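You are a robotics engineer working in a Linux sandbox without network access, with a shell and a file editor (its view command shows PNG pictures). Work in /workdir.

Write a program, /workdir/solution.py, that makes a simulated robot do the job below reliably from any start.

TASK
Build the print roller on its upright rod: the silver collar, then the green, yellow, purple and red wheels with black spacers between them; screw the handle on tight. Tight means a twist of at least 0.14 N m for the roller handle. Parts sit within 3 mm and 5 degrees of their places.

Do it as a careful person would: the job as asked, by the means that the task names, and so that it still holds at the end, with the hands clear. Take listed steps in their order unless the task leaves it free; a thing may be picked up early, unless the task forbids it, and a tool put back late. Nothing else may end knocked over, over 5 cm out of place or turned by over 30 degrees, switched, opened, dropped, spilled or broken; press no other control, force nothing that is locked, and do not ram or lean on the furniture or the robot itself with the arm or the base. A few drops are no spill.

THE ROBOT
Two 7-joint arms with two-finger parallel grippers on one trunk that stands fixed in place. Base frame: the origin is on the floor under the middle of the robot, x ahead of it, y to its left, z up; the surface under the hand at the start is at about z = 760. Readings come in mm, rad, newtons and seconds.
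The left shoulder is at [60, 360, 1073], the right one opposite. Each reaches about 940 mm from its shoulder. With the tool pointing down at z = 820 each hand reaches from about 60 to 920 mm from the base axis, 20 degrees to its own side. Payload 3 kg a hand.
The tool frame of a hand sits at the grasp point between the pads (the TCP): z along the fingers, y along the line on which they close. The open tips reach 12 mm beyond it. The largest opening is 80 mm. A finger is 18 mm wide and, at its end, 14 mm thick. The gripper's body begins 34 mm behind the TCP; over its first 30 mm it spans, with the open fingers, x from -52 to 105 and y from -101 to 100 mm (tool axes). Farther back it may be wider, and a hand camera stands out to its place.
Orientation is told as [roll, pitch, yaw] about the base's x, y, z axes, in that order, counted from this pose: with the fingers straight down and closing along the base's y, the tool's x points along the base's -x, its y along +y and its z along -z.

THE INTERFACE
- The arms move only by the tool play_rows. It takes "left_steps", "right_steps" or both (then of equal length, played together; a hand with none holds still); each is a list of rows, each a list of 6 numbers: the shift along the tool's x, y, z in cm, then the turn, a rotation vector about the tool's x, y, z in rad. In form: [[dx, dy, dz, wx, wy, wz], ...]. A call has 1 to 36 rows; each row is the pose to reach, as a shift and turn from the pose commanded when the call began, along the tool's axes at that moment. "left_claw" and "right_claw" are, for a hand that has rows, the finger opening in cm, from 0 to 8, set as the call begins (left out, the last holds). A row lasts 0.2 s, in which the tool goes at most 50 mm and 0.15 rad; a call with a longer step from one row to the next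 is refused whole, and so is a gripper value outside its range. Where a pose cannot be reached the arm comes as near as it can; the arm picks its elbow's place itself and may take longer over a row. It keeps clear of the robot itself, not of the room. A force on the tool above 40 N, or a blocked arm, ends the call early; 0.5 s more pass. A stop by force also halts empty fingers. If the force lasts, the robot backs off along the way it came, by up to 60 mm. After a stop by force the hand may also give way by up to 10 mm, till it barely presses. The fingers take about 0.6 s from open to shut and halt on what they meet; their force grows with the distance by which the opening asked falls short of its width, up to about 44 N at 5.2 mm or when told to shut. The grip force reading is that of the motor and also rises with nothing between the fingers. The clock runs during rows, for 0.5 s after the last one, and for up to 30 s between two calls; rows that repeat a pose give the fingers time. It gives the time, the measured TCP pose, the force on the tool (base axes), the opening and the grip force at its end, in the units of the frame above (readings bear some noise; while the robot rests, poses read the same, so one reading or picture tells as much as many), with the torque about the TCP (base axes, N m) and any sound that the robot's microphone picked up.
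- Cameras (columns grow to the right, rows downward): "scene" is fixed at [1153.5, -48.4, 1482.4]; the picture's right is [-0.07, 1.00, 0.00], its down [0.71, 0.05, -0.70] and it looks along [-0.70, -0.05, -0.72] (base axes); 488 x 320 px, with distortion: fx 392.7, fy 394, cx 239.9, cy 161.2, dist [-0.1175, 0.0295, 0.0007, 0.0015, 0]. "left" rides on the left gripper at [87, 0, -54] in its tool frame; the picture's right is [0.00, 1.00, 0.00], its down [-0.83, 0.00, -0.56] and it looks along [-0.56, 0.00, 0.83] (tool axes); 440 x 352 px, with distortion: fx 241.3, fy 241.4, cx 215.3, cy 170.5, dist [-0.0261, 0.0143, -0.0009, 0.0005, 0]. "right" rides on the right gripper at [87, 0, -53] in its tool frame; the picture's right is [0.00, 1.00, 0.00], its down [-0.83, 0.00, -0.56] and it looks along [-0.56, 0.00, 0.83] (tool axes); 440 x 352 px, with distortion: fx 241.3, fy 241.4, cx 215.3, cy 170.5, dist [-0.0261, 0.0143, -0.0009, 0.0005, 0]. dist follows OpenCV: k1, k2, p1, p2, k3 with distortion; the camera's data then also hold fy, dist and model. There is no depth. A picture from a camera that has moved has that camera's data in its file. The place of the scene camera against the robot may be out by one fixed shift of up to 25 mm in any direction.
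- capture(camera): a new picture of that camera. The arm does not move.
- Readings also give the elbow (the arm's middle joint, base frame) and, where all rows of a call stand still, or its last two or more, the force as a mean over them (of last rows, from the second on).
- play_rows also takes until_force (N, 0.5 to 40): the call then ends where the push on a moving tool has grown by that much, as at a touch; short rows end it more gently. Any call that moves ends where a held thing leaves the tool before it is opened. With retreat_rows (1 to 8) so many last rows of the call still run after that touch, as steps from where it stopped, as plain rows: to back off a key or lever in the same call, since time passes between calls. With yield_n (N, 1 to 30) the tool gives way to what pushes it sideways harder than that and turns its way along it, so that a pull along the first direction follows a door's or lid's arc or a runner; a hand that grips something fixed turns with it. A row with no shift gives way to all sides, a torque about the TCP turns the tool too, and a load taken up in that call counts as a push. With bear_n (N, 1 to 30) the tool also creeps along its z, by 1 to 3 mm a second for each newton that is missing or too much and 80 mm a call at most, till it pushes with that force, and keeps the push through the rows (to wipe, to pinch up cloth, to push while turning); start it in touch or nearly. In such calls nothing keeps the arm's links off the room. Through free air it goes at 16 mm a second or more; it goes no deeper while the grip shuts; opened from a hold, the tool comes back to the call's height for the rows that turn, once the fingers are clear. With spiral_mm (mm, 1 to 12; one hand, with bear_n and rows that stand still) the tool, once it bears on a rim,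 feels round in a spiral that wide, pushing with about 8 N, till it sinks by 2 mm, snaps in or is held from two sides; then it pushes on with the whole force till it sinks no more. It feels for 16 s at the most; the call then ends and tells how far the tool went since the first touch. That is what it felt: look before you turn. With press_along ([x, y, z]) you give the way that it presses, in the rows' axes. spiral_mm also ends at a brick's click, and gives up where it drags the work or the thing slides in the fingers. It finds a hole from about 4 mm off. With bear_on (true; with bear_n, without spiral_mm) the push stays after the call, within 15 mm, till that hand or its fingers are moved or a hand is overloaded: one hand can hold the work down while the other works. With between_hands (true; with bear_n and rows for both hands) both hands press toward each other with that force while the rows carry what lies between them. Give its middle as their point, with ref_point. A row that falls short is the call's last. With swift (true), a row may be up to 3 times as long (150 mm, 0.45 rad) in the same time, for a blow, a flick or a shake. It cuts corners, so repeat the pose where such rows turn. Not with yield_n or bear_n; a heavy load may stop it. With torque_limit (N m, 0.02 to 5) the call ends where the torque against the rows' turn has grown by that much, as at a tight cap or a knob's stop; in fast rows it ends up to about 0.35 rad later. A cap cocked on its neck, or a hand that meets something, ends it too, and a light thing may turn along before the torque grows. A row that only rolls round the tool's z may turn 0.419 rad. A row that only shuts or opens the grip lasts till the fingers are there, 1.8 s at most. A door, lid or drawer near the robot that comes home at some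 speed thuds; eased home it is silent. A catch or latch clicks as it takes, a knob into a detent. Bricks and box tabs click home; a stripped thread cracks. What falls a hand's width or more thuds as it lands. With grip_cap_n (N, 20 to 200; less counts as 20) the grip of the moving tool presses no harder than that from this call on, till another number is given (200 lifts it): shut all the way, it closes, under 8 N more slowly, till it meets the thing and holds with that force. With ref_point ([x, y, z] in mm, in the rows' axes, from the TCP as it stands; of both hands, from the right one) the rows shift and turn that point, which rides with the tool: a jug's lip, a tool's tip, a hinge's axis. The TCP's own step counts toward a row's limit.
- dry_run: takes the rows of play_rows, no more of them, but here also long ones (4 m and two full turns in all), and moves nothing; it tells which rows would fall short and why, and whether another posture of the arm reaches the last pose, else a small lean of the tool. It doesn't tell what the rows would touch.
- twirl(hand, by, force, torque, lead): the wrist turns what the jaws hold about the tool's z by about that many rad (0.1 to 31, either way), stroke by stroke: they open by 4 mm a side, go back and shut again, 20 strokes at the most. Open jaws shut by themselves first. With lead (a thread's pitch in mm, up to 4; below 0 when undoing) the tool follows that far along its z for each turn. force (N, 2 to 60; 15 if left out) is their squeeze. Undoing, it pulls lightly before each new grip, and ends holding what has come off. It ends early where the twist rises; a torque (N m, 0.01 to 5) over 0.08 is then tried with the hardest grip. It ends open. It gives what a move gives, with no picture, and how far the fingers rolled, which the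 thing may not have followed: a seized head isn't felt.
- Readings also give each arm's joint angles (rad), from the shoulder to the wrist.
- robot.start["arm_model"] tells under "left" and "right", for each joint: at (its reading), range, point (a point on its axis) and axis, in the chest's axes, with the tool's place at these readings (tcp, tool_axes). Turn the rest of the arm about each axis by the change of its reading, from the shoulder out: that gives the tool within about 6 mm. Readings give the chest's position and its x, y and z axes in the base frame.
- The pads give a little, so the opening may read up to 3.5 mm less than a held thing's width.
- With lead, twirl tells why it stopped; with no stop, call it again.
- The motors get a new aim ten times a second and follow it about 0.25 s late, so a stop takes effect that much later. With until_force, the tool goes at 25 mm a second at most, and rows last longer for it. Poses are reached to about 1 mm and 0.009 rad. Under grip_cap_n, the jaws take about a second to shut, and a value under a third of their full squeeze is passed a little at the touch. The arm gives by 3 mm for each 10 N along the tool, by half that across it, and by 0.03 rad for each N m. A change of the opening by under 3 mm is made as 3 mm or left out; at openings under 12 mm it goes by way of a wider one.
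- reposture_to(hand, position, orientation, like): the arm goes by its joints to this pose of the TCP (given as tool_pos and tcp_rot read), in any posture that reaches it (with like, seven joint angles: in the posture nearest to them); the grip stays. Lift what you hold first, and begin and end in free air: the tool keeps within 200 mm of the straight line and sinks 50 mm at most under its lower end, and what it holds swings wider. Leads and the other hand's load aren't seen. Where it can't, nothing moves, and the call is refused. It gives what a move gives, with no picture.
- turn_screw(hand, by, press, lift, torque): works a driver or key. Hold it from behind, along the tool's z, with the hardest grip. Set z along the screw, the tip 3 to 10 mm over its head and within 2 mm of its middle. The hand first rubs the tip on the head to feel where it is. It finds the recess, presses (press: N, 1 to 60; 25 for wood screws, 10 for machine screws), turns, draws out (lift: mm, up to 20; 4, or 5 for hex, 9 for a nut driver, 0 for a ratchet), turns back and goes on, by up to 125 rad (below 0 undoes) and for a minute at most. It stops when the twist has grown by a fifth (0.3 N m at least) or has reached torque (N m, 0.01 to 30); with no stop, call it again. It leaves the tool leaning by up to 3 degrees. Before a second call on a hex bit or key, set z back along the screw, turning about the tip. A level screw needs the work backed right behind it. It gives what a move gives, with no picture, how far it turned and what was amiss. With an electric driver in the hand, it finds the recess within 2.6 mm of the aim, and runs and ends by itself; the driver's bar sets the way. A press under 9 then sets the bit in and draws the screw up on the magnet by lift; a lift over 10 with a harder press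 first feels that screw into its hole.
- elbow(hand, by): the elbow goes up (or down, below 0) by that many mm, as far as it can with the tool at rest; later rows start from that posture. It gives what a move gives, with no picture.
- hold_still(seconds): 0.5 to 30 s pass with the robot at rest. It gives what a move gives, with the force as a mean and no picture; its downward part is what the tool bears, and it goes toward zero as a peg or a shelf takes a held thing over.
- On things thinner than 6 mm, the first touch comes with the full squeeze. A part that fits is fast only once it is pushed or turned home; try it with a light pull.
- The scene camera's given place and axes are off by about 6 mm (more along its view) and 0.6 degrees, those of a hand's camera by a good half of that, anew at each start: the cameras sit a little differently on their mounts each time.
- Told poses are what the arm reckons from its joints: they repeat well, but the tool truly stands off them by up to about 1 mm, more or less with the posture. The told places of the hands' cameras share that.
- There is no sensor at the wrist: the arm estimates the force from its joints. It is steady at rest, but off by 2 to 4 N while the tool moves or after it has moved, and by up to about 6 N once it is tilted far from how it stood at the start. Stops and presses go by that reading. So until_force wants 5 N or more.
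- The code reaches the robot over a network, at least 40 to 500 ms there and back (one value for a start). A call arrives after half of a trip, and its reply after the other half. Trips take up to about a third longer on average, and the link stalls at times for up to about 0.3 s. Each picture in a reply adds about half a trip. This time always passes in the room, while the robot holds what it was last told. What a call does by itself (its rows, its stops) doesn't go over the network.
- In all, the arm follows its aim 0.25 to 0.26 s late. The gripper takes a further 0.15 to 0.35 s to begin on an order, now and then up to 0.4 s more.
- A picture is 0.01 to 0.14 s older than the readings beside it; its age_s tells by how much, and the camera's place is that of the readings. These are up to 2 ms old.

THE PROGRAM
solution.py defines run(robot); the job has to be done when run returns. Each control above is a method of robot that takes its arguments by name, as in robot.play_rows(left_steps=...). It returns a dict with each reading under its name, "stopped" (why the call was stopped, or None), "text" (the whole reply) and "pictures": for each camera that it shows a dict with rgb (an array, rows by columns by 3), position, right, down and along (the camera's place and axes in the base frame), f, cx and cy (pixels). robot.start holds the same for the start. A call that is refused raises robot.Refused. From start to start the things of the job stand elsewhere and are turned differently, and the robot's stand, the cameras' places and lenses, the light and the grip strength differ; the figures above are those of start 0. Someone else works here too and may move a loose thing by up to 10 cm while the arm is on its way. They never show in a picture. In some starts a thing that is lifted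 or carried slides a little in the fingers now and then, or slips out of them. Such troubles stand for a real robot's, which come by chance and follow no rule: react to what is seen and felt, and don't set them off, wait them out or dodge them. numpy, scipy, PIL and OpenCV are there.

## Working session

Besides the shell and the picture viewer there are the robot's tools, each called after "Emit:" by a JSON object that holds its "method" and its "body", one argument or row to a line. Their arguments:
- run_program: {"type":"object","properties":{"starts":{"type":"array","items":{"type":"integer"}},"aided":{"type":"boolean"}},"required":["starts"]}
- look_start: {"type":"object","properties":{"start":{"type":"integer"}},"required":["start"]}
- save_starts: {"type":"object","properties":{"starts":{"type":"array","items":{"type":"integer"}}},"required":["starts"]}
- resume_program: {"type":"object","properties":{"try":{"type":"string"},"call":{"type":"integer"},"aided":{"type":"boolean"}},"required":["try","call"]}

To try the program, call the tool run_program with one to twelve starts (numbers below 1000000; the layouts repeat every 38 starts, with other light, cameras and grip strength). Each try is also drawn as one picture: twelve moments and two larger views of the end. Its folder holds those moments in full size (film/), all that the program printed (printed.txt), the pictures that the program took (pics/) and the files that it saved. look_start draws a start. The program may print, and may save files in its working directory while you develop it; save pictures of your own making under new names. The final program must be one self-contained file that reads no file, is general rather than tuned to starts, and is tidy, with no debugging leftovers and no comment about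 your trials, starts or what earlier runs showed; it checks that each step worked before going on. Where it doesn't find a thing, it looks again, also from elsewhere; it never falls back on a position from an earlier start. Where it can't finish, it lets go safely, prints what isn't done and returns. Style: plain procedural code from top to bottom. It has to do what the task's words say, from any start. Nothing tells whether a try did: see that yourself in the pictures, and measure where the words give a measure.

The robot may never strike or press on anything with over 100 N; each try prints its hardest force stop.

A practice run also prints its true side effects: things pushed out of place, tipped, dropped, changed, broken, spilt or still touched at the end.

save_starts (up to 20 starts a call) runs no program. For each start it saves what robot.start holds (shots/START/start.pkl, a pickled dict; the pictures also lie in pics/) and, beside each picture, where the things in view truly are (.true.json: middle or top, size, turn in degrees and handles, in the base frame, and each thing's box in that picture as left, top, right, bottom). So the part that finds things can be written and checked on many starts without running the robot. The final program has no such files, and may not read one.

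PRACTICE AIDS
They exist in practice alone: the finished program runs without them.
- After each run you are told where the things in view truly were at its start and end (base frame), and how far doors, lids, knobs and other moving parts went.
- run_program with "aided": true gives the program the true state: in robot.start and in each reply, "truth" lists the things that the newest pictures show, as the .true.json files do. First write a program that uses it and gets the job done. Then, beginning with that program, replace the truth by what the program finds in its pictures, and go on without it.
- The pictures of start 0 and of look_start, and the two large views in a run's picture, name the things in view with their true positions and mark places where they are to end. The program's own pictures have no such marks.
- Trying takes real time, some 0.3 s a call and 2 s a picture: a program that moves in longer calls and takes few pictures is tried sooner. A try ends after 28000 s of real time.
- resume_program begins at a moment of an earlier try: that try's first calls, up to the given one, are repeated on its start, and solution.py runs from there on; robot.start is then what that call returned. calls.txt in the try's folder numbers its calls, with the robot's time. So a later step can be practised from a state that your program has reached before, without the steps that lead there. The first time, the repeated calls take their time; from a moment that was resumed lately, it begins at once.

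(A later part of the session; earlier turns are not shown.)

```bash
cd /workdir; cat src/10_head.py src/20_motion.py src/40_plan.py
```

```text
"""Build the print roller: thread collar, wheels and spacers on the rod, then screw the handle on tight.

Lengths are in mm and angles in rad, in the base frame. A hand's pose is [x, y, z, yaw, pitch]: the jaws
close along a level line, and a positive pitch swings the fingers toward the hand camera's side.
"""
import cv2
import numpy as np
from scipy.spatial.transform import Rotation

UP = np.array([0.0, 0.0, 1.0])
TABLE = 760.0
BOARD = TABLE + 9
BOARD_HALF = np.array([118.0, 280.0])
ROD_OFFSET = 70.0
HOLDER_RADIUS, HOLDER_TOP = 35.0, BOARD + 36
CLUTTER_TOPS = TABLE + np.array([19.0, 33.0, 50.0])
FLANGE_TOP = BOARD + 70
ROD_TOP = BOARD + 203
TRAVEL = ROD_TOP + 40
LEAN = np.radians(30)
HOVER = 45.0
YAWS = np.radians(np.arange(-180, 180, 8))
PITCHES = np.radians([43, 30, 24, 15, 0, -12, -23])
DRAG_PITCHES = np.radians([12, 22, 26, 30, 40])
STANDING_PITCH = np.radians(74)
THREAD_LEAD, THREAD_TURNS = 1.25, 4
FREE_TURN = 2 * np.pi * (THREAD_TURNS - 0.15)
# The twist to be felt in N m: the 0.14 asked for and a margin.
TIGHT = 0.2
PARKED_JOINTS = [0.0, -0.6, -0.2, 2.75, -0.5, 0.5, -2.5]
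FELL_SHORT = "fell short"
SIDE = {"left": 1, "right": -1}
OTHER = {"left": "right", "right": "left"}

WHEELS = ("green", "yellow", "purple", "red")
# The radius and the length of each part.
SIZE = {"collar": (19.0, 10.0), "spacer": (14.0, 10.0), **dict.fromkeys(WHEELS, (26.5, 20.0)), "handle": (13.0, 70.0)}
# What the camera sees of each part: turned sections along its axis as (radius, bore, from, to).
SHAPE = {"collar": [(18.8, 4.5, -5, 5)],
         "spacer": [(13.7, 4.6, -5, 5)],
         **dict.fromkeys(WHEELS, [(24.7, 4.3, -10, 10)]),
         "handle": [(16.3, 4.3, -35, -31), (13.0, 0, -31, 34)]}
HELD_SHAPE = {**SHAPE, "collar": [(18.8, 4.5, 3.5, 4.5)], **dict.fromkeys(WHEELS, [(24.7, 4.3, 9, 10)])}
ROD_TIP = [(3.3, 0, -0.1, 0), (4.0, 0, -1.1, -1)]
ORDER = ["collar", "green", "spacer", "yellow", "spacer", "purple", "spacer", "red", "handle"]

PAD_CORNERS = np.array([[9.0, 9.3, 9.5], [9.0, -1.3, 9.4], [9.0, 9.3, -4.6], [-9.0, 8.5, -5.2], [-9.0, 1.1, -5.0]])
CELL = 1.5
RANDOM = np.random.default_rng(1)

state = {}


class Stuck(Exception):
    """The job cannot be carried on."""


# ---------------------------------------------------------------- moving

def unit(v):
    return v / np.linalg.norm(v, axis=-1, keepdims=True)


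def wrap(angle):
    return (angle + np.pi) % (2 * np.pi) - np.pi


def heading(angle):
    return np.array([np.cos(angle), np.sin(angle), 0.0])


def circle(radius):
    return radius * np.array([heading(angle) for angle in YAWS])


def tool_axes(yaw, pitch, roll=0.0):
    """The tool's x, y and z as columns."""
    return Rotation.from_euler("xyz", [roll, pitch, yaw]).as_matrix() * [-1, 1, -1]


def take_readings(reply):
    state["reply"] = reply
    for hand in SIDE:
        roll, pitch, yaw = reply[hand + "_tcp_rot"]
        axes = tool_axes(yaw, pitch, roll)
        before = state[hand]["pose"][3] if hand in state else 0.0
        yaw = before + wrap(np.arctan2(-axes[0, 1], axes[1, 1]) - before)
        pose = np.r_[reply[hand + "_tool_pos"], yaw, np.arctan2(axes[2, 0], -axes[2, 2])]
        state.setdefault(hand, {}).update(pose=pose, axes=axes, gap=reply[hand + "_finger_gap"],
                                          force=np.array(reply[hand + "_ft_force"]))
    return reply


def pose_of(hand):
    return state[hand]["pose"].copy()


def shifted(pose, shift):
    return np.r_[pose[:3] + shift, pose[3:]]


def shoulder(hand):
    return np.array(state["chest"]) + state["arms"][hand]["point"][0]


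def bearing(hand, point):
    away = point[:2] - shoulder(hand)[:2]
    return np.arctan2(away[1], away[0])


def outward_yaw(hand, point):
    """The yaw at which a leaning hand points away from its shoulder, and so reaches farthest."""
    return bearing(hand, point) - SIDE[hand] * 2.9


def spare_reach(hand, pose):
    """By how much the wrist stays short of the stretched arm."""
    along = tool_axes(*pose[3:])[:, 2]
    arm = pose[:3] - 207 * along - shoulder(hand)
    across = np.linalg.norm(np.cross(arm, along))
    return 715 - np.hypot(across - 88, arm @ along)


def within_reach(hand, pose):
    """The pose, drawn toward the shoulder if the arm is too short for it."""
    for _ in range(3):
        pose = shifted(pose, -max(0.0, 8 - spare_reach(hand, pose)) * heading(bearing(hand, pose)))
    return pose


def play(hand, rows, claw=None, **options):
    if claw is not None:
        options[hand + "_claw"] = float(np.clip(claw, 0, 80)) / 10
    rows = [[float(v) for v in row] for row in rows]
    return take_readings(state["robot"].play_rows(**{hand + "_steps": rows}, **options))["stopped"]


def move(hand, *goals, turn=0.12, claw=None, **options):
    """Go through the poses in straight lines. Gives the reason if the arm was stopped on the way."""
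    path, last = [], pose_of(hand)
    for goal in goals:
        change = goal - last
        count = int(max(np.linalg.norm(change[:3]) / 42, np.hypot(*change[3:]) / turn)) + 1
        path += [last + change * k / count for k in range(1, count + 1)]
        last = goal
    for first in range(0, len(path), 22):
        origin, axes = pose_of(hand)[:3], state[hand]["axes"]
        poses = path[first:first + 22]
        rows = [np.r_[(pose[:3] - origin) @ axes / 10, Rotation.from_matrix(axes.T @ tool_axes(*pose[3:])).as_rotvec()]
                for pose in poses]
        stopped = play(hand, rows, claw, **options)
        left = poses[-1] - pose_of(hand)
        if stopped or np.linalg.norm(left[:3]) > 7 or np.hypot(*left[3:]) > 0.025:
            return stopped or FELL_SHORT
    return None


def slide(hand, shift, step=42.0, **options):
    """Shift the hand in a straight line without turning it."""
    count = min(36, int(np.linalg.norm(shift) / step) + 1)
    rows = [np.r_[np.asarray(shift) @ state[hand]["axes"] * k / count / 10, 0, 0, 0] for k in range(1, count + 1)]
    return play(hand, rows, **options)


def settle(hand, goal, within=0.7):
    """Go to a pose nearby and correct what is left."""
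    for _ in range(3):
        left = goal - pose_of(hand)
        if np.linalg.norm(left[:3]) < within and np.abs(left[3:]).max() < 0.012:
            break
        if move(hand, goal):
            break
    return np.linalg.norm(goal[:3] - pose_of(hand)[:3]) < 2


def set_jaws(hand, opening, **options):
    play(hand, np.zeros((3, 6)), opening, **options)
    return state[hand]["gap"]


def travel(hand, goal, height=TRAVEL, claw=None):
    """Go to a pose: up, across over the rod's top, and down. Wide turns are made with the hand upright."""
    here = pose_of(hand)
    rise, over = (shifted(pose, UP * max(0.0, height - pose[2])) for pose in (here, goal))
    across = np.linspace(rise, over, 9 if abs(goal[3] - here[3]) > 2 else 5)
    if len(across) > 5:
        across[2:-2, 4] = np.minimum(across[2:-2, 4], 0)
    across = [within_reach(hand, pose) for pose in across[int(rise[2] - here[2] < 1):]]
    return move(hand, *across, *([goal] if np.linalg.norm(goal - across[-1]) > 1 else []), claw=claw)


def joints_of(hand):
    return np.array(state["reply"][hand + "_joint angles"])


def straighten(hand, pose):
    """Go to a pose by the joints, into a plain posture with the elbow up. Tells whether there was a way."""
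    try:
        take_readings(state["robot"].reposture_to(hand=hand, position=pose[:3].tolist(), like=PARKED_JOINTS,
                                                  orientation=[0.0, float(pose[4]), float(wrap(pose[3]))]))
    except state["robot"].Refused:
        return False
    state[hand]["pose"][3] = pose[3]
    return True


def park(hand):
    """Take a hand to its side of the table and straighten its arm; one with a joint at its end tries lower down."""
    place = np.array([480.0, SIDE[hand] * 450.0, TRAVEL + 70])
    parked = np.r_[place, outward_yaw(hand, place), LEAN]
    for lower in (0, 0, 70, 150):
        goal = shifted(parked, -lower * UP)
        if np.linalg.norm((goal - pose_of(hand))[:3]) > 20:
            travel(hand, goal, max(goal[2], TRAVEL))
        aside = np.linalg.norm((goal - pose_of(hand))[:2]) < 20
        if aside and np.abs(joints_of(hand) - PARKED_JOINTS).max() < 0.75 and not lower:
            return
        if (aside or pose_of(hand)[2] > TRAVEL + 50) and straighten(hand, parked):
            return
    if not aside:
        raise Stuck(f"the {hand} arm cannot be taken aside")


def wound_up(hand):
    """Whether the first and third joints have wound far against each other, which uses up their travel."""
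    return abs(joints_of(hand)[0] - joints_of(hand)[2]) > 2.0


def make_ready(hand):
    """Get the other hand out of this one's way, and unwind this one's arm if it needs that."""
    park(OTHER[hand])
    if wound_up(hand):
        park(hand)


# ---------------------------------------------------------------- planning grips

def box_points(x, y, z, spacing=7.0):
    lines = np.meshgrid(*[np.linspace(a, b, int((b - a) / spacing) + 2) for a, b in (x, y, z)], indexing="ij")
    on_face = np.any([np.isin(line, span) for line, span in zip(lines, (x, y, z))], axis=0)
    return np.stack([line[on_face] for line in lines], axis=1)


def finger_points(low, high):
    """The room that both fingers sweep between two openings, in the tool's frame."""
    one = np.vstack([box_points((-9, 9), (low / 2, high / 2 + 14), (-5, 12), 5),
                     box_points((-10, 10), (low / 2 + 6, high / 2 + 21), (-16, -12), 5),
                     box_points((-11, 11), (low / 2 + 8, high / 2 + 27), (-34, -24), 5)])
    return np.vstack([one, one * [1, -1, 1]])


BODY = np.vstack([box_points((-21, 21), (-102, 102), (-70, -34), 10),
                  box_points((-31, 31), (-102, 102), (-125, -75), 12),
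                  box_points((-52, -28), (-16, 16), (-78, -41)),
                  box_points((73, 106), (-15, 15), (-83, -48)),
                  box_points((25, 75), (-5, 5), (-92, -70))])
# Balls (x, y, z, radius) that fill the arm: behind the hand in the tool's frame, and about the wrist
# with x along the forearm and y toward the side on which its housing stands out.
NECK_BALLS = np.array([(0, y, -135, 34) for y in (-62, 62)] + [(0, 0, z, 50) for z in range(-135, -280, -25)])
WRIST_BALLS = np.array([(0, -25, 0, 55), (0, 5, 0, 53), (0, 35, 0, 53), (0, 62, 0, 52), (0, 85, 0, 50),
                        (-40, 85, 0, 46), (-80, 85, 0, 42), (-120, 80, 0, 40), (-160, 70, 0, 42), (-200, 40, 0, 50),
                        (-240, 0, 0, 60)])


def arm_balls(hand, pose):
    """Balls that hold the wrist and the forearm at a pose, wherever the arm is likely to put its elbow."""
    axes = tool_axes(*pose[3:])
    along, flange = axes[:, 2], pose[:3] - 207 * axes[:, 2]
    ahead = heading(bearing(hand, flange))
    balls = [np.c_[pose[:3] + NECK_BALLS[:, :3] @ axes.T, NECK_BALLS[:, 3]]]
    for swing in (-0.45, 0.0, 0.45):
        forearm = ahead
        for _ in range(2):
            side = unit(np.cross(along, forearm + 0.3 * ahead))
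            wrist = flange - 88 * np.cross(side, along)
            span, arm = np.linalg.norm(wrist - shoulder(hand)), unit(wrist - shoulder(hand))
            bend = 0.21 + np.arccos(min(1.0, (span ** 2 + 393 ** 2 - 327 ** 2) / (2 * span * 393)))
            forearm = np.cos(bend) * arm + np.sin(bend) * ([np.sin(swing), np.cos(swing)] @ square_to(arm))
        balls += [np.c_[wrist + WRIST_BALLS[:, :2] @ [forearm, SIDE[hand] * side], WRIST_BALLS[:, 3]],
                  np.r_[(wrist + flange) / 2, 55]]
    return np.vstack(balls)


def extent(part):
    """How far a part reaches below, and above, its middle."""
    radius, length = SIZE[part["kind"]]
    upright = min(1.0, abs(part["axis"][2]))
    return length / 2 * upright + radius * np.sqrt(1 - upright ** 2)


def leans(part):
    return part["kind"] != "handle" and 0.3 < part["axis"][2] < 0.99


def width_of(kind, axis):
    """What the fingers span of a part whose axis is given in the tool's frame."""
    return SIZE[kind][1] if abs(axis[1]) > 0.7 else 2 * SIZE[kind][0]


def room_around(point, without, built, shrink=0):
    """Everything near a point, as layers: a height, the level distances to what is that high, and whether it is sure.

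    Pictures overstate the size of the other things on the table: their topmost layer is only a doubtful one,
    and they may be shrunk by some mm.
    """
    corner = np.round(point[:2]) - 400
    points = grid(corner + 400, (400, 400), 1)
    others = (on_area(cv2.erode(state["clutter"], disc(shrink)), points) > 0.5) * CLUTTER_TOPS
    heights = np.where(beyond_board(points)[0].max(2) < 0, BOARD, TABLE)
    heights = np.float32(np.maximum(heights, others[..., :-1].max(2)))
    posts = [(state["rod"], radius + 2 * (ROD_TOP + high > HOLDER_TOP), ROD_TOP + high)
             for radius, _, _, high in roller_shape(built)]
    posts += [(place, SIZE[part["kind"]][0] + 3 * (part["kind"] == "handle"), part["centre"][2] + extent(part) + 1)
              for part in state["parts"] if part is not without for place in spine(part)]
    for place, radius, top in sorted(posts, key=lambda post: post[2]):
        cv2.circle(heights, np.round(place[1::-1] - corner[::-1]).astype(int), round(radius),
                   BOARD + 5 * np.ceil((top - BOARD - 1.5) / 5), -1)
    layers = [(top, heights < top, True) for top in np.unique(heights)]
    layers.append((CLUTTER_TOPS[-1], others[..., -1] == 0, False))
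    return corner, [(top, cv2.distanceTransform(np.uint8(free), cv2.DIST_L2, 5), sure) for top, free, sure in layers]


def distances(room, points):
    """For each layer: how far the points lie beside and above it, whether it is ground, and whether it is sure."""
    corner, layers = room
    i, j = np.clip(np.round(points[:, :2] - corner).astype(int), 0, 799).T
    return [(distance[i, j] - 1, points[:, 2] - top, top <= BOARD, sure) for top, distance, sure in layers]


def free_radius(room, points):
    """The least level distance of the points from what stands on the board or the table."""
    return min(beside.min() for beside, _, ground, sure in distances(room, points) if sure and not ground)


def clearance(room, hand, pose, fingers):
    """The least distance of hand and arm from the things about; the finger tips may skim table and board."""
    axes, balls = tool_axes(*pose[3:]), arm_balls(hand, pose)
    gaps = [np.maximum(beside, above * (skim if ground else 1) if sure else np.maximum(above, 4.5 + above / 8)).min()
            for points, skim in ((fingers, 12), (BODY, 1.5))
            for beside, above, ground, sure in distances(room, pose[:3] + points @ axes.T)]
    gaps += [(np.hypot(beside, np.maximum(above, 0)) - balls[:, 3]).min() - 3
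             for beside, above, _, _ in distances(room, balls)]
    return min(gaps)


def pad_contact(part, pose):
    """The length of the part's axis that lies between the pads."""
    length = SIZE[part["kind"]][1]
    line = part["centre"] + np.linspace(-0.45, 0.45, 40)[:, None] * length * part["axis"]
    x, _, z = ((line - pose[:3]) @ tool_axes(*pose[3:])).T
    return 0.9 * length * np.mean((np.abs(x) < 8.5) & (z > -5) & (z < 11.5))


def upright_pitch(axis):
    """The pitch at which a held part stands upright, from its axis in the tool's frame; pi if there is none."""
    return np.arctan2(axis[0], -axis[2]) if abs(axis[1]) < 0.7 else np.pi


def ready_for_rod(axis):
    return np.radians(16) < upright_pitch(axis) < np.radians(50)


def depth_on_rod(held, pitch):
    """How far below the rod's tip the hand can go with a threaded part before the tip meets the gripper's body."""
    axes = tool_axes(0, pitch)
    body = BODY @ axes.T
    return body[np.abs(body[:, 0] - axes[0] @ held["offset"]) < 6.5, 2].min() - 9


def tip_depth(pitch):
    return 12 * np.cos(pitch) + 9 * abs(np.sin(pitch))


def grip_poses(part):
    """Poses in which the pads lie on opposite sides of a part."""
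    centre, axis = part["centre"], part["axis"]
    if part["kind"] == "handle" and axis[2] < 0.9:
        toward_tip = np.arctan2(-axis[1], -axis[0])
        ways = [(toward_tip, STANDING_PITCH - np.arccos(axis[2]), along) for along in (12, 20)]
        ways += [(toward_tip + quarter * np.pi / 2, pitch, along) for quarter in range(4) for pitch in PITCHES[1:]
                 for along in ([0] if quarter % 2 else [-12, 0, 12])]
        return [np.r_[centre[:2] + along * axis[:2], level + tip_depth(pitch), yaw, pitch]
                for yaw, pitch, along in ways for level in {centre[2] - 11, max(centre[2] - 11, BOARD + 1.5)}]
    lowest = max(centre[2] - 9, centre[2] - extent(part) + 1.2, TABLE + 1.2)
    if part["kind"] == "handle":
        lowest = centre[2] + 8
    return [np.r_[centre[:2] + aside * heading(yaw)[:2], level + tip_depth(pitch), yaw, pitch]
            for yaw in YAWS if abs(heading(yaw + np.pi / 2) @ axis) < 0.25
            for pitch in PITCHES for level in {lowest, max(lowest, BOARD + 1.2)}
            for aside in ([0] if axis[2] > 0.99 else [-4, 0, 4])]


def middle_yaw(hand, point):
    """The yaw at which the wrist is in the middle of its travel."""
    return bearing(hand, point) - SIDE[hand] * 0.8


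def reachable_yaw(hand, pose):
    """The pose with its yaw counted the way round that suits the wrist, or None if the arm cannot take it."""
    middle = middle_yaw(hand, pose)
    pose = np.r_[pose[:3], middle + wrap(pose[3] - middle), pose[4]]
    return pose if abs(pose[3] - middle) < 2.5 and spare_reach(hand, pose) > 8 else None


def ease(hand, pose):
    """How well a pose suits an arm; where it already hovers counts for it, where it has failed against it."""
    def near(other, distance, angle):
        return np.linalg.norm(other[:2] - pose[:2]) < distance and np.abs(other[3:] - pose[3:]).max() < angle

    failures = sum(other == hand and near(tried, 10, 0.25) for other, tried in state["failed"])
    return (min(spare_reach(hand, pose), 60) / 15 + np.tanh(SIDE[hand] * pose[1] / 80)
            - abs(pose[3] - outward_yaw(hand, pose)) + 3 * near(pose_of(hand), 15, 0.2) - 10 * failures)


def grip_merit(pose, part):
    """How well a grip suits the part and what is to follow; a steep one carries the first parts far down the rod."""
    axis, best = part["axis"] @ tool_axes(*pose[3:]), PITCHES[0] if part["kind"] in ORDER[:2] else LEAN
    onward = 8 - 12 * abs(upright_pitch(axis) - best) if ready_for_rod(axis) else 0.0
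    if part["kind"] == "handle" and abs(upright_pitch(axis) - STANDING_PITCH) < 0.01:
        onward = 12 - abs((pose[:3] - part["centre"]) @ part["axis"] - 12) / 3
    return onward + min(pad_contact(part, pose), 8) - 12 * min(abs(axis[1]), 0.4)


def ranked(poses, merit):
    """The poses that either arm can take, as (merit, hand, pose), the best first."""
    choices = [(hand, reachable_yaw(hand, pose)) for pose in poses for hand in SIDE]
    choices = [(merit(pose) + ease(hand, pose), hand, pose) for hand, pose in choices if pose is not None]
    return sorted(choices, key=lambda choice: -choice[0])


def clear_merit(clear):
    return 6 * np.log(np.clip(clear, 0.1, 14)) - 8 * (clear < 3)


def plan_grip(part, room):
    """The best way to take a part: a dict, or None."""
    poses, best = [pose for pose in grip_poses(part) if pad_contact(part, pose) > 3.5], None
    for merit, hand, pose in ranked(poses, lambda pose: grip_merit(pose, part)):
        if best and merit + clear_merit(14) + 4 < best["score"]:
            break
        width = width_of(part["kind"], part["axis"] @ tool_axes(*pose[3:]))
        for opening in {min(80, width + 20), width + 10}:
            clear = clearance(room, hand, pose, finger_points(width, opening))
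            score = merit + clear_merit(clear) + (opening - width) / 5
            if clear > 1 and (best is None or score > best["score"]):
                best = {"part": part, "hand": hand, "pose": pose, "opening": opening, "clear": clear, "score": score}
    return best


def clear_of(plan):
    return plan["clear"] if plan else 0.0


def drag_ends(part, room):
    """Level places a short way off to which a part can slide, the most open first."""
    ends = []
    for shift in [length * heading(yaw) for length in (30, 50, 80) for yaw in YAWS[::2]]:
        centre, axis = part["centre"] + shift, part["axis"]
        if part["kind"] != "handle":
            centre, axis = at_rest(part["kind"], centre)
        moved = {**part, "centre": centre, "axis": axis}
        path = np.vstack([spine(moved) - back * shift for back in np.linspace(0, 0.8, 9)])
        slides = centre[2] < part["centre"][2] + 1 and abs(extent(moved) - SIZE[part["kind"]][1] / 2) < 0.1
        if (slides or part["kind"] == "handle") and free_radius(room, path) > SIZE[part["kind"]][0] + 3:
            openness = min(free_radius(room, spine(moved)), 70) + 0.3 * np.linalg.norm((centre - state["rod"])[:2])
            ends.append((openness - 0.2 * np.linalg.norm(shift), moved))
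    return [moved for _, moved in sorted(ends, key=lambda end: -end[0]) if well_on_table(moved["centre"])]


def edge_pose(point, yaw, pitch):
    """The pose in which the lowest edge of the finger tips runs through a point."""
    return np.r_[point - tool_axes(yaw, pitch) @ [-9, 0, 12], yaw, pitch]


def plan_drag(part, room):
    """The best way to drag a part, with the shut fingers on its top, to where it can be gripped."""
    poses = [edge_pose(part["centre"] + extent(part) * UP, yaw, pitch) for yaw in YAWS for pitch in DRAG_PITCHES]
    shut, apart, starts = finger_points(0, 0), finger_points(40, 40), []
    for merit, hand, pose in ranked(poses, lambda pose: 0.0):
        clear = min(clearance(room, hand, pose, shut), clearance(room, hand, shifted(pose, HOVER * UP), apart))
        if clear > 3:
            starts.append((merit, hand, pose, clear))
    for moved in drag_ends(part, room)[:12] if starts else []:
        shift, plans = moved["centre"] - part["centre"], []
        for merit, hand, pose, clear in starts:
            later = [shifted(pose, shift * [along, along, 1]) for along in (0.3, 0.6, 1.0)]
            clear = min(clear, *(clearance(room, hand, step, shut) for step in later))
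            if clear > 3 and spare_reach(hand, later[-1]) > 8:
                plans.append({"part": part, "hand": hand, "pose": pose, "opening": 40, "clear": clear,
                              "score": merit + clear_merit(clear), "moved": moved})
        if plans and clear_of(plan_grip(moved, room)) > 3.5:
            return max(plans, key=lambda plan: plan["score"])
    return None


def nudges_along(way, part, room):
    """The ways of pushing a leaning disc in a direction with the pad of one open finger, hung just behind it."""
    radius, length = SIZE[part["kind"]]
    opening, push, downhill = 2 * radius + 16, (radius + 6) * way, unit(part["axis"] * [1, 1, 0])
    centre = np.r_[(part["centre"] + (radius - 2) * way + 2 * downhill)[:2], TABLE + length / 2]
    if way @ downhill < 0.4 or not well_on_table(centre) or free_radius(room, centre[None]) < radius:
        return
    fingers, moved = finger_points(opening, opening), {**part, "centre": centre, "axis": UP}
    for aside in (4, 8, 11):
        poses = [edge_pose(np.r_[(part["centre"] + 5 * way + aside * heading(yaw))[:2], BOARD + 1.5], yaw, pitch)
                 for yaw in np.arctan2(way[1], way[0]) + np.radians([-90, 90]) for pitch in DRAG_PITCHES[1:]]
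        for merit, hand, pose in ranked(poses, lambda pose: 8 * way @ downhill - aside / 2):
            clear = clearance(room, hand, pose, fingers)
            for shift in (push, HOVER * UP, push + HOVER * UP) if clear > 3 else ():
                clear = min(clear, clearance(room, hand, shifted(pose, shift), fingers))
            if clear > 3 and spare_reach(hand, shifted(pose, push)) > 0:
                yield {"part": part, "hand": hand, "pose": pose, "opening": opening, "clear": clear,
                       "score": merit + clear_merit(clear), "moved": moved, "push": push}


def plan_nudge(part, room):
    """The best way to push a leaning disc off the board's edge, so that it lies flat where it can be got at."""
    plans = [max(nudges_along(heading(angle), part, room), key=lambda plan: plan["score"], default=None)
             for angle in np.radians(np.arange(-178, 180, 4))]
    for plan in sorted(filter(None, plans), key=lambda plan: -plan["score"])[:12:4]:
        if clear_of(plan_grip(plan["moved"], room)) > 3 or plan_drag(plan["moved"], room):
            return plan
    return None


def plan_take(parts):
    """How to grip one of these parts or, where none has room for that, how to move one out first; or None.

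    A leaning disc is never pressed on, as it could tip up under the fingers and jam.
    """
    for shrink in (0, 5, 12, 40):
        rooms = [(part, room_around(part["centre"], part, state["built"], shrink)) for part in parts]
        plans = [plan_grip(*room) for room in rooms]
        if not any(plans) or (max(map(clear_of, plans)) < 3 and not shrink):
            moves = [plan_nudge(part, room) if leans(part) else plan_drag(part, room) for part, room in rooms]
            plans = moves if any(moves) else plans
        if any(plans):
            return max(filter(None, plans), key=lambda plan: plan["score"])
    return None


def sideways_yaw(hand, point):
    """The yaw at which a nearly level hand points across the table, as its wrist allows."""
    return bearing(hand, point) + SIDE[hand] * 2.3


def plan_rest(hand, held, pitch):
    """The pose in which a held part rests on the freest spot of the board; a lying handle's bore faces outward."""
    (middle, turn), kind = state["board"], held["kind"]
    room = room_around(middle, None, state["built"])
    axis, width = tool_axes(0, pitch) @ held["axis"], width_of(kind, held["axis"])
    height, fingers, choices = BOARD + extent({"kind": kind, "axis": axis}), finger_points(width, width + 20), []
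    for x, y in grid(np.zeros(2), BOARD_HALF - 50, 20).reshape(-1, 2):
        spot = np.r_[middle, height] + x * heading(turn) + y * heading(turn + np.pi / 2)
        yaw = sideways_yaw(hand, spot) if pitch > 1 else outward_yaw(hand, spot)
        if axis[2] < 0.7:
            aside = wrap(SIDE[hand] * 0.5 - np.arctan2(-axis[1], -axis[0]))
            yaw = middle_yaw(hand, spot) + np.clip(aside, -2.3, 2.3)
        pose = np.r_[spot - tool_axes(yaw, pitch) @ held["offset"], yaw, pitch]
        pose = pose if pitch > 1 else reachable_yaw(hand, pose)
        if pose is not None and spare_reach(hand, pose) > 15:
            free = free_radius(room, spot[None])
            clear = clearance(room, hand, shifted(pose, 5 * UP), fingers)
            handy = -0.15 * abs(spot[1] - SIDE[hand] * 200) - 0.1 * abs(x)
            choices.append((min(free, 130) + 3 * min(free, 50) + 8 * min(clear, 15) + handy, pose))
    if not choices:
        raise Stuck("no spot on the board can be reached")
    return max(choices, key=lambda choice: choice[0])[1]
```

```bash
cd /workdir; cat src/50_main.py
```

```text
# ---------------------------------------------------------------- looking round

def viewpoint(hand, place, height):
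    """The pose from which a hand's camera looks straight down on a place."""
    yaw = outward_yaw(hand, place)
    return np.r_[place[:2] + 48 * heading(yaw)[:2], height, yaw, LEAN]


def look_from(hand, place, height=TRAVEL):
    make_ready(hand)
    travel(hand, within_reach(hand, viewpoint(hand, place, height)), max(height, TRAVEL), claw=80)
    return look(hand)


def nearer_hand(place):
    return "left" if place[1] > 0 else "right"


def survey_spots(stage):
    """Hands and places for looking over the table; each stage uses others."""
    spots = [[(-20, 90), (-20, 300)], [(-110, 180), (-60, 430), (110, 380), (90, 120)], [(30, 220), (-120, 40)]][stage]
    return [(hand, state["board"][0] + [x, SIDE[hand] * y]) for hand in SIDE for x, y in spots]


def survey():
    """Find the board, the rod, the loose parts and the other things on the table."""
    views = []
    for x, y in ((600, 200), (700, 120), (500, 300)):
        views += [look_from(hand, np.array([x, SIDE[hand] * y]), TRAVEL + 110) for hand in SIDE]
        state["board"] = find_board(views)
        state["rod"] = find_rod(views) if state["board"] else None
        if state["rod"] is not None:
            break
    else:
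        raise Stuck("the work board with the rod was not found")
    for hand in (nearer_hand(state["rod"]), OTHER[nearer_hand(state["rod"])]):
        if measure_rod(look_from(hand, state["rod"], ROD_TOP + 26), 4.0):
            break
    else:
        raise Stuck("the tip of the rod was not found")
    middle, turn = state["board"]
    across = heading(turn)[:2]
    state["board"] = state["rod"][:2] - np.sign((state["rod"][:2] - middle) @ across) * ROD_OFFSET * across, turn
    close_views = [look_from(*spot) for spot in survey_spots(0)]
    note_table(views + close_views)
    for view in close_views:
        note_parts(view)


def look_for(kind):
    """The loose parts of a kind; the table is searched till one is clearly seen."""
    for spot in [*survey_spots(0), *survey_spots(1), *survey_spots(2), None]:
        parts = [part for part in state["parts"] if part["kind"] == kind and (clearly_seen(part) or not spot)]
        if parts:
            return parts
        if spot:
            note_parts(look_from(*spot))
    raise Stuck(f"the {name_of(kind)} was not found")


def name_of(kind):
    return kind if kind in ("collar", "spacer", "handle") else kind + " wheel"


# ---------------------------------------------------------------- handling the parts

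def holds(hand, kind, axis=UP):
    return -5 < state[hand]["gap"] - width_of(kind, axis) < 3


def measure_held(hand, held, view):
    """Find how a part sits in the fingers now, as its offset and axis in the tool's frame.

    It may be unmoved, have slid, or have tilted too; the more it is to have moved, the better that has to fit.
    """
    tcp, axes, kind = pose_of(hand)[:3], state[hand]["axes"], held["kind"]
    colour, doubts = (kind, [0.0, 0.03, 0.05]) if kind == "handle" else (None, [0.0, 0.02, 0.12])
    fits = [fit([view], HELD_SHAPE[kind], tcp + axes @ held["offset"], axes @ held["axis"], shift, rise, (tilt, tilt),
                colour, rounds=3) for shift, rise, tilt in ((1.5, 0.8, 0.03), (4.0, 3.0, 0.03), (4.0, 3.0, 0.2))]
    centre, axis, score = fits[np.argmax([found[2] - doubt for found, doubt in zip(fits, doubts)])]
    if score > 0.25:
        held.update(offset=(centre - tcp) @ axes, axis=axis @ axes)
    return score > 0.25


def choose_plan(kind, near):
    """How to take a loose part of a kind: the one nearest to a place, if that is given.

    Where there seems to be no room for that, the table is looked over again.
    """
    for spot in [*survey_spots(0), None]:
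        parts = look_for(kind)
        if near is not None:
            parts = [min(parts, key=lambda part: np.linalg.norm(part["centre"] - near))]
        plan = plan_take(parts)
        if plan:
            return plan
        if spot:
            note_parts(look_from(*spot))
    raise Stuck(f"there is no room to grip the {name_of(kind)}")


def drag(hand, pose, part, moved):
    """Press the shut fingers on a part's top and draw it along to its new place, unless they slip off it."""
    set_jaws(hand, 0)
    if not (settle(hand, shifted(pose, 15 * UP), 1.2) and slide(hand, -24 * UP, step=5, until_force=6)):
        return
    shift = moved["centre"] - part["centre"]
    count = int(np.linalg.norm(shift) / 15) + 1
    for _ in range(count):
        down = -state[hand]["axes"][2]
        stopped = slide(hand, shift * [1, 1, 0] / count, step=3, bear_n=8, press_along=down.tolist())
        if stopped or pose_of(hand)[2] < pose[2] + shift[2] - 5:
            return
    part.update(moved)


def lower_to(hand, pose, opening):
    """Go gently down to a pose with the fingers so far open. Tells whether the hand got there."""
    if abs(state[hand]["gap"] - opening) > 3:
        set_jaws(hand, opening)
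    if settle(hand, shifted(pose, 25 * UP), 1.0):
        slide(hand, pose[:3] - pose_of(hand)[:3], step=12, until_force=7)
    return np.linalg.norm(pose[:3] - pose_of(hand)[:3]) <= 3


def nudge(hand, plan):
    """Lower a finger behind a leaning disc and push it off the board's edge."""
    if lower_to(hand, plan["pose"], plan["opening"]) and not slide(hand, plan["push"], step=3, until_force=8):
        plan["part"].update(plan["moved"])


def pinch(hand, pose, part, opening):
    """Grip a part and lift it. Gives how it sits in the fingers, or None."""
    kind = part["kind"]
    if not lower_to(hand, pose, opening):
        return None
    set_jaws(hand, 0)
    offset, axis = np.array([part["centre"] - pose_of(hand)[:3], part["axis"]]) @ state[hand]["axes"]
    if holds(hand, kind, axis):
        slide(hand, 40 * UP)
    if not holds(hand, kind, axis):
        set_jaws(hand, opening)
        return None
    if kind != "handle" and axis[2] > 0:
        axis = -axis
    held = {"kind": kind, "offset": offset * [1, 0, 1], "axis": unit(axis * [1, abs(axis[1]) > 0.7, 1])}
    state["parts"] = [other for other in state["parts"] if other is not part]
    state[hand]["held"] = held
    measure_held(hand, held, look(hand))
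    return held


def hover_over(kind, near):
    """Hover over a loose part and look, till the plan for taking it holds good from there. Gives that plan."""
    plan = choose_plan(kind, near)
    for count in range(10):
        hand, centre, above = plan["hand"], plan["part"]["centre"], shifted(plan["pose"], HOVER * UP)
        for _ in range(2):
            make_ready(hand)
            stopped = travel(hand, above, claw=plan["opening"])
            if stopped or not wound_up(hand):
                break
        if stopped:
            state["failed"].append((hand, plan["pose"]))
            park(hand)
            plan = choose_plan(kind, near)
            continue
        note_parts(look(hand))
        before, plan = plan, choose_plan(kind, near if count < 2 else centre)
        if count >= 2 and np.linalg.norm(plan["part"]["centre"] - centre) < 5:
            plan = {**before, "part": plan["part"], "pose": shifted(before["pose"], plan["part"]["centre"] - centre)}
        change = shifted(plan["pose"], HOVER * UP) - pose_of(hand)
        if plan["hand"] == hand and np.linalg.norm(change[:3]) < 15 and np.abs(change[3:]).max() < 0.3:
            return plan
    raise Stuck(f"no hand could get over the {name_of(kind)}")


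def take(kind, near=None):
    """Lift a loose part of this kind. Gives the hand and how the part sits in it."""
    for _ in range(8):
        plan = hover_over(kind, near)
        hand, pose, part = plan["hand"], plan["pose"], plan["part"]
        if "push" in plan:
            nudge(hand, plan)
        elif "moved" in plan:
            drag(hand, pose, part, plan["moved"])
        elif pinch(hand, pose, part, plan["opening"]):
            return hand, state[hand]["held"]
        state["failed"].append((hand, pose))
        slide(hand, (pose[2] + HOVER - pose_of(hand)[2]) * UP)
        near = None if near is None else part["centre"]
    raise Stuck(f"the {name_of(kind)} could not be picked up")


def turn_sideways(hand, pose, height):
    """Go to a pose with nearly level fingers; the wrist gets there by way of an upright hand."""
    over = np.r_[pose[:2] + 60 * heading(pose[3])[:2], height]
    return (travel(hand, within_reach(hand, np.r_[over, pose[3] - SIDE[hand], 0.0]), height)
            or move(hand, within_reach(hand, np.r_[over, pose[3], LEAN]), np.r_[pose[:2], height, pose[3:]], pose))


def withdraw(hand, rise=45):
    """Open the fingers and take them clear of what they held."""
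    set_jaws(hand, state[hand]["gap"] + 22)
    state[hand]["held"] = None
    here = pose_of(hand)
    if here[4] < 1:
        slide(hand, rise * UP)
    else:
        back = np.r_[here[:2] + 70 * heading(here[3])[:2], here[2] + 8, here[3:]]
        high = np.r_[back[:2], TRAVEL + 70]
        move(hand, back, np.r_[high, here[3:]], within_reach(hand, np.r_[high, here[3], LEAN]),
             within_reach(hand, np.r_[high, here[3] - SIDE[hand], 0.0]))


def go_over(hand, pose, height):
    above = shifted(pose, 20 * UP)
    return turn_sideways(hand, above, TRAVEL + 60) if pose[4] > 1 else travel(hand, above, height)


def set_down(hand, held):
    """Put a part on a free spot of the board: upright if the hand can, else lying and pointing a handier way."""
    kind, pitch = held["kind"], upright_pitch(held["axis"])
    if kind != "handle":
        pitch = np.clip(pitch, PITCHES[-1], 1.5 * LEAN)
    else:
        pitch = min(pitch, STANDING_PITCH + 0.05) if 0 < pitch < STANDING_PITCH + 0.15 else pose_of(hand)[4]
    pose = plan_rest(hand, held, pitch)
    if go_over(hand, pose, TRAVEL + 45) == FELL_SHORT:
        park(hand)
        go_over(hand, pose, pose_of(hand)[2])
    if holds(hand, kind, held["axis"]):
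        slide(hand, (pose[2] - 6 - pose_of(hand)[2]) * UP, step=6, until_force=6)
        axes = state[hand]["axes"]
        centre, axis = pose_of(hand)[:3] + axes @ held["offset"], axes @ held["axis"]
        part = {"kind": kind, "axis": UP if axis[2] > 0.8 else axis, "score": 0.6}
        state["parts"].append({**part, "centre": np.r_[centre[:2], BOARD + extent(part)]})
    withdraw(hand)


def stack_top():
    return FLANGE_TOP + sum(SIZE[kind][1] for kind in state["built"])


def put_on_rod(hand, held):
    """Lower a held part over the rod's tip and let it go. Tells whether it went on."""
    kind = held["kind"]
    half = SIZE[kind][1] / 2
    height = ROD_TOP + 16 + half
    for aim in [(0, 0), (0, 0), (2, 0), (-2, 0), (0, 2), (0, -2), (2, 2), (-2, -2), (2, -2), (-2, 2)]:
        over = viewpoint(hand, state["rod"], height + 20 * (kind == "handle"))
        travel(hand, over, height + 25)
        if not holds(hand, kind):
            state[hand]["held"] = None
            return False
        if np.linalg.norm((over - pose_of(hand))[:3]) > 30:
            break
        view = look(hand)
        if not (measure_rod(view, 2.0) and measure_held(hand, held, view)):
            height += 5
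            continue
        yaw, pitch = pose_of(hand)[3], upright_pitch(held["axis"])
        if not ready_for_rod(held["axis"]):
            break
        pitch = pitch if abs(pitch - LEAN) > (0.03 if kind == "handle" else 0.08) else LEAN
        bore = tool_axes(yaw, pitch) @ (held["offset"] - (half if kind == "handle" else 0) * held["axis"])
        bore[2] -= 0 if kind == "handle" else half
        touching = np.r_[state["rod"] + np.r_[aim, 0] - bore, yaw, pitch]
        if move(hand, shifted(touching, 12 * UP)) or not settle(hand, shifted(touching, 6 * UP)):
            continue
        lowest = max(ROD_TOP - depth_on_rod(held, pitch), stack_top() + 16, touching[2] - (ROD_TOP - stack_top()) + 1)
        slide(hand, (lowest - pose_of(hand)[2]) * UP, step=5, until_force=6)
        if not holds(hand, kind) or pose_of(hand)[2] < touching[2] - 3.5:
            withdraw(hand, max(45, TRAVEL - pose_of(hand)[2]))
            return True
    set_down(hand, held)
    park(hand)
    return False


def tops_the_stack(hand, kind):
    """Look down on the roller. Gives the middle of this part if it is the top one, else None."""
    seat = np.r_[state["rod"][:2], stack_top() + SIZE[kind][1] / 2 + 6 * (kind == "handle")]
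    view = look_from(hand, state["rod"], max(ROD_TOP + 26, seat[2] + 60))
    centre, _, score = fit([view], SHAPE[kind], seat, UP, 2.0, 6.0, rounds=3)
    if kind == "handle":
        return centre if score > 0.3 and np.linalg.norm(centre - seat) < 12 else None
    ring = project(view, seat + SIZE[kind][1] / 2 * UP + circle(11))
    shares = {other: sample(view["masks"][other], ring).mean() for other in [kind] + state["built"][-1:]}
    return centre if shares[kind] > 0.4 and shares[kind] >= max(shares.values()) and centre[2] < seat[2] + 25 else None


def clear_the_way():
    """Move the discs that the growing stack would shut in to a freer spot."""
    shut_in = []
    for part in state["parts"]:
        if part["kind"] != "handle" and clearly_seen(part):
            below = ORDER[:len(ORDER) - 1 - ORDER[::-1].index(part["kind"])]
            later = clear_of(plan_grip(part, room_around(part["centre"], part, below)))
            if later < 3.5 and clear_of(plan_take([part])) > later + 1.4:
                shut_in.append(part)
    for part in shut_in:
        set_down(*take(part["kind"], part["centre"]))


def add(kind):
    """Bring a part of this kind onto the rod."""
    state["failed"] = []
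    for _ in range(8):
        hand, held = take(kind)
        if not ready_for_rod(held["axis"]):
            set_down(hand, held)
        elif put_on_rod(hand, held) and tops_the_stack(hand, kind) is not None:
            return
    raise Stuck(f"the {name_of(kind)} would not go on the rod")


# ---------------------------------------------------------------- screwing the handle on

def hold_roller(hand):
    """Grip the roller's lower handle between the holder and the flange, so that the rod cannot turn."""
    for _ in range(3):
        yaw = sideways_yaw(hand, state["rod"])
        grip = np.r_[state["rod"][:2] + 2 * heading(yaw)[:2], (HOLDER_TOP + FLANGE_TOP) / 2 - 1.5, yaw, np.radians(82)]
        set_jaws(hand, 50)
        if not turn_sideways(hand, shifted(grip, 70 * heading(yaw)), TRAVEL + 70):
            settle(hand, shifted(grip, 35 * heading(yaw)))
            slide(hand, grip[:3] - pose_of(hand)[:3], step=10, until_force=8)
            if np.linalg.norm(grip[:3] - pose_of(hand)[:3]) > 2:
                slide(hand, grip[:3] - pose_of(hand)[:3], step=10, until_force=8)
            if np.linalg.norm(grip[:3] - pose_of(hand)[:3]) < 4:
                set_jaws(hand, 0)
                if holds(hand, "handle"):
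                    return
        withdraw(hand)
    raise Stuck("the roller could not be held")


def handle_middle(hand):
    """Where the handle stands on the rod, seen from two places above it."""
    for height in (ROD_TOP + 95, ROD_TOP + 110):
        over, views = viewpoint(hand, state["rod"], height), []
        for aside in (-25, 25):
            travel(hand, shifted(over, aside * heading(over[3] + np.pi / 2)), TRAVEL + 70, claw=80)
            views.append(look(hand))
        centre, _, score = fit(views, SHAPE["handle"], state["rod"] + 26 * UP, UP, 3.0, 4.0, rounds=4)
        if score > 0.3:
            return centre
    raise Stuck("the handle is not on the rod")


def twist_between(hand):
    """The twist about the rod that the two hands feel against each other."""
    return (state["reply"][hand + "_wrist_torque"][2] - state["reply"][OTHER[hand] + "_wrist_torque"][2]) / 2


def stroke_handle(hand, start, longest, turned):
    """Turn the handle by one stroke, in a grip that slips before the thread takes harm. Gives angle and twist."""
    if not settle(hand, start, 1.1):
        raise Stuck("the hand cannot reach the handle")
    set_jaws(hand, 0, grip_cap_n=26)
    if not holds(hand, "handle"):
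        raise Stuck("the handle is not between the fingers")
    free = turned < FREE_TURN - 0.3
    angle = min(longest, FREE_TURN - turned) if free else 1.25
    goal = start - [0, 0, THREAD_LEAD * angle / (2 * np.pi) + 0.3, angle, 0]
    move(hand, goal, turn=0.12 if free else 0.06, torque_limit=0.45 if free else 0.3)
    twists = []
    for _ in range(0 if free else 2):
        move(hand, pose_of(hand) - [0, 0, 0, 0.15, 0])
        twists.append(twist_between(hand))
    angle = start[3] - pose_of(hand)[3]
    set_jaws(hand, 44)
    return angle, max(twists) - twist_between(hand) if twists else 0.0


def turn_till_tight(hand, middle, turned):
    """Turn the handle till it feels tight, and by one stroke more. Gives the angle in all and the greatest twist."""
    place, facing = middle + 18 * UP, bearing(hand, middle)
    for pitch, first, last in ((0.0, 1.5, -3.1), (-LEAN / 2, 1.2, -1.2), (-LEAN, 1.0, -1.0)):
        start, end = (np.r_[place, facing + yaw, pitch] for yaw in sorted(SIDE[hand] * np.array([first, last]))[::-1])
        if min(spare_reach(hand, shifted(pose, up * UP)) for pose in (start, end) for up in (0, 40)) > 12:
            break
    aside = np.r_[place[:2] - 160 * heading(facing)[:2], TRAVEL + 75]
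    over = shifted(start, 40 * UP)
    way_in = np.r_[aside, pose_of(hand)[3:]], np.r_[aside, facing, pitch], np.r_[over[:3], facing, pitch], over
    if move(hand, *way_in, claw=44):
        raise Stuck("the hand cannot reach the handle")
    most, twists = max(turned, FREE_TURN) + 2 * np.pi, [0.0]
    for _ in range(40):
        angle, twist = stroke_handle(hand, start, start[3] - end[3], turned)
        turned += angle
        twists.append(twist)
        if twists[-2] > TIGHT or turned > most:
            break
    move(hand, np.r_[pose_of(hand)[:3], facing, pitch], np.r_[over[:3], facing, pitch], np.r_[aside, facing, pitch])
    return turned, max(twists)


def screw_handle():
    """Hold the roller with one hand and screw the handle down with the other."""
    turner = nearer_hand(state["rod"])
    make_ready(OTHER[turner])
    hold_roller(OTHER[turner])
    loose, turned = handle_middle(turner), 0.0
    for _ in range(3):
        turned, twist = turn_till_tight(turner, loose, turned)
        height = handle_middle(turner)[2]
        if twist > TIGHT and height < max(loose[2] - 2, stack_top() - SIZE["handle"][1] / 2 + 3.5):
            park(turner)
            withdraw(OTHER[turner])
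            return twist
    raise Stuck("the handle did not go tight on the wheels")


def let_go():
    """Leave whatever a hand holds at rest, and take both hands away."""
    for hand in sorted(SIDE, key=lambda hand: -pose_of(hand)[2]):
        if state[hand].get("held"):
            set_down(hand, state[hand]["held"])
        elif pose_of(hand)[2] < TRAVEL + 40:
            withdraw(hand)
        park(hand)


def run(robot):
    state.clear()
    state.update(robot=robot, arms=robot.start["arm_model"], chest=robot.start["chest position"], built=[], parts=[],
                 failed=[])
    take_readings(robot.start)
    try:
        survey()
        clear_the_way()
        for kind in ORDER:
            add(kind)
            state["built"].append(kind)
        twist = screw_handle()
        print(f"Done: the roller is built and its handle is tightened to about {twist:.2f} N m.")
    except Exception as trouble:
        left = [f"put on the {name_of(kind)}" for kind in ORDER[len(state["built"]):]] + ["screw the handle tight"]
        print(f"Stopped: {trouble}. Not done: {', '.join(left)}.")
    try:
        let_go()
    except (Stuck, robot.Refused) as trouble:
        print(f"The hands could not be taken clear: {trouble}.")
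```

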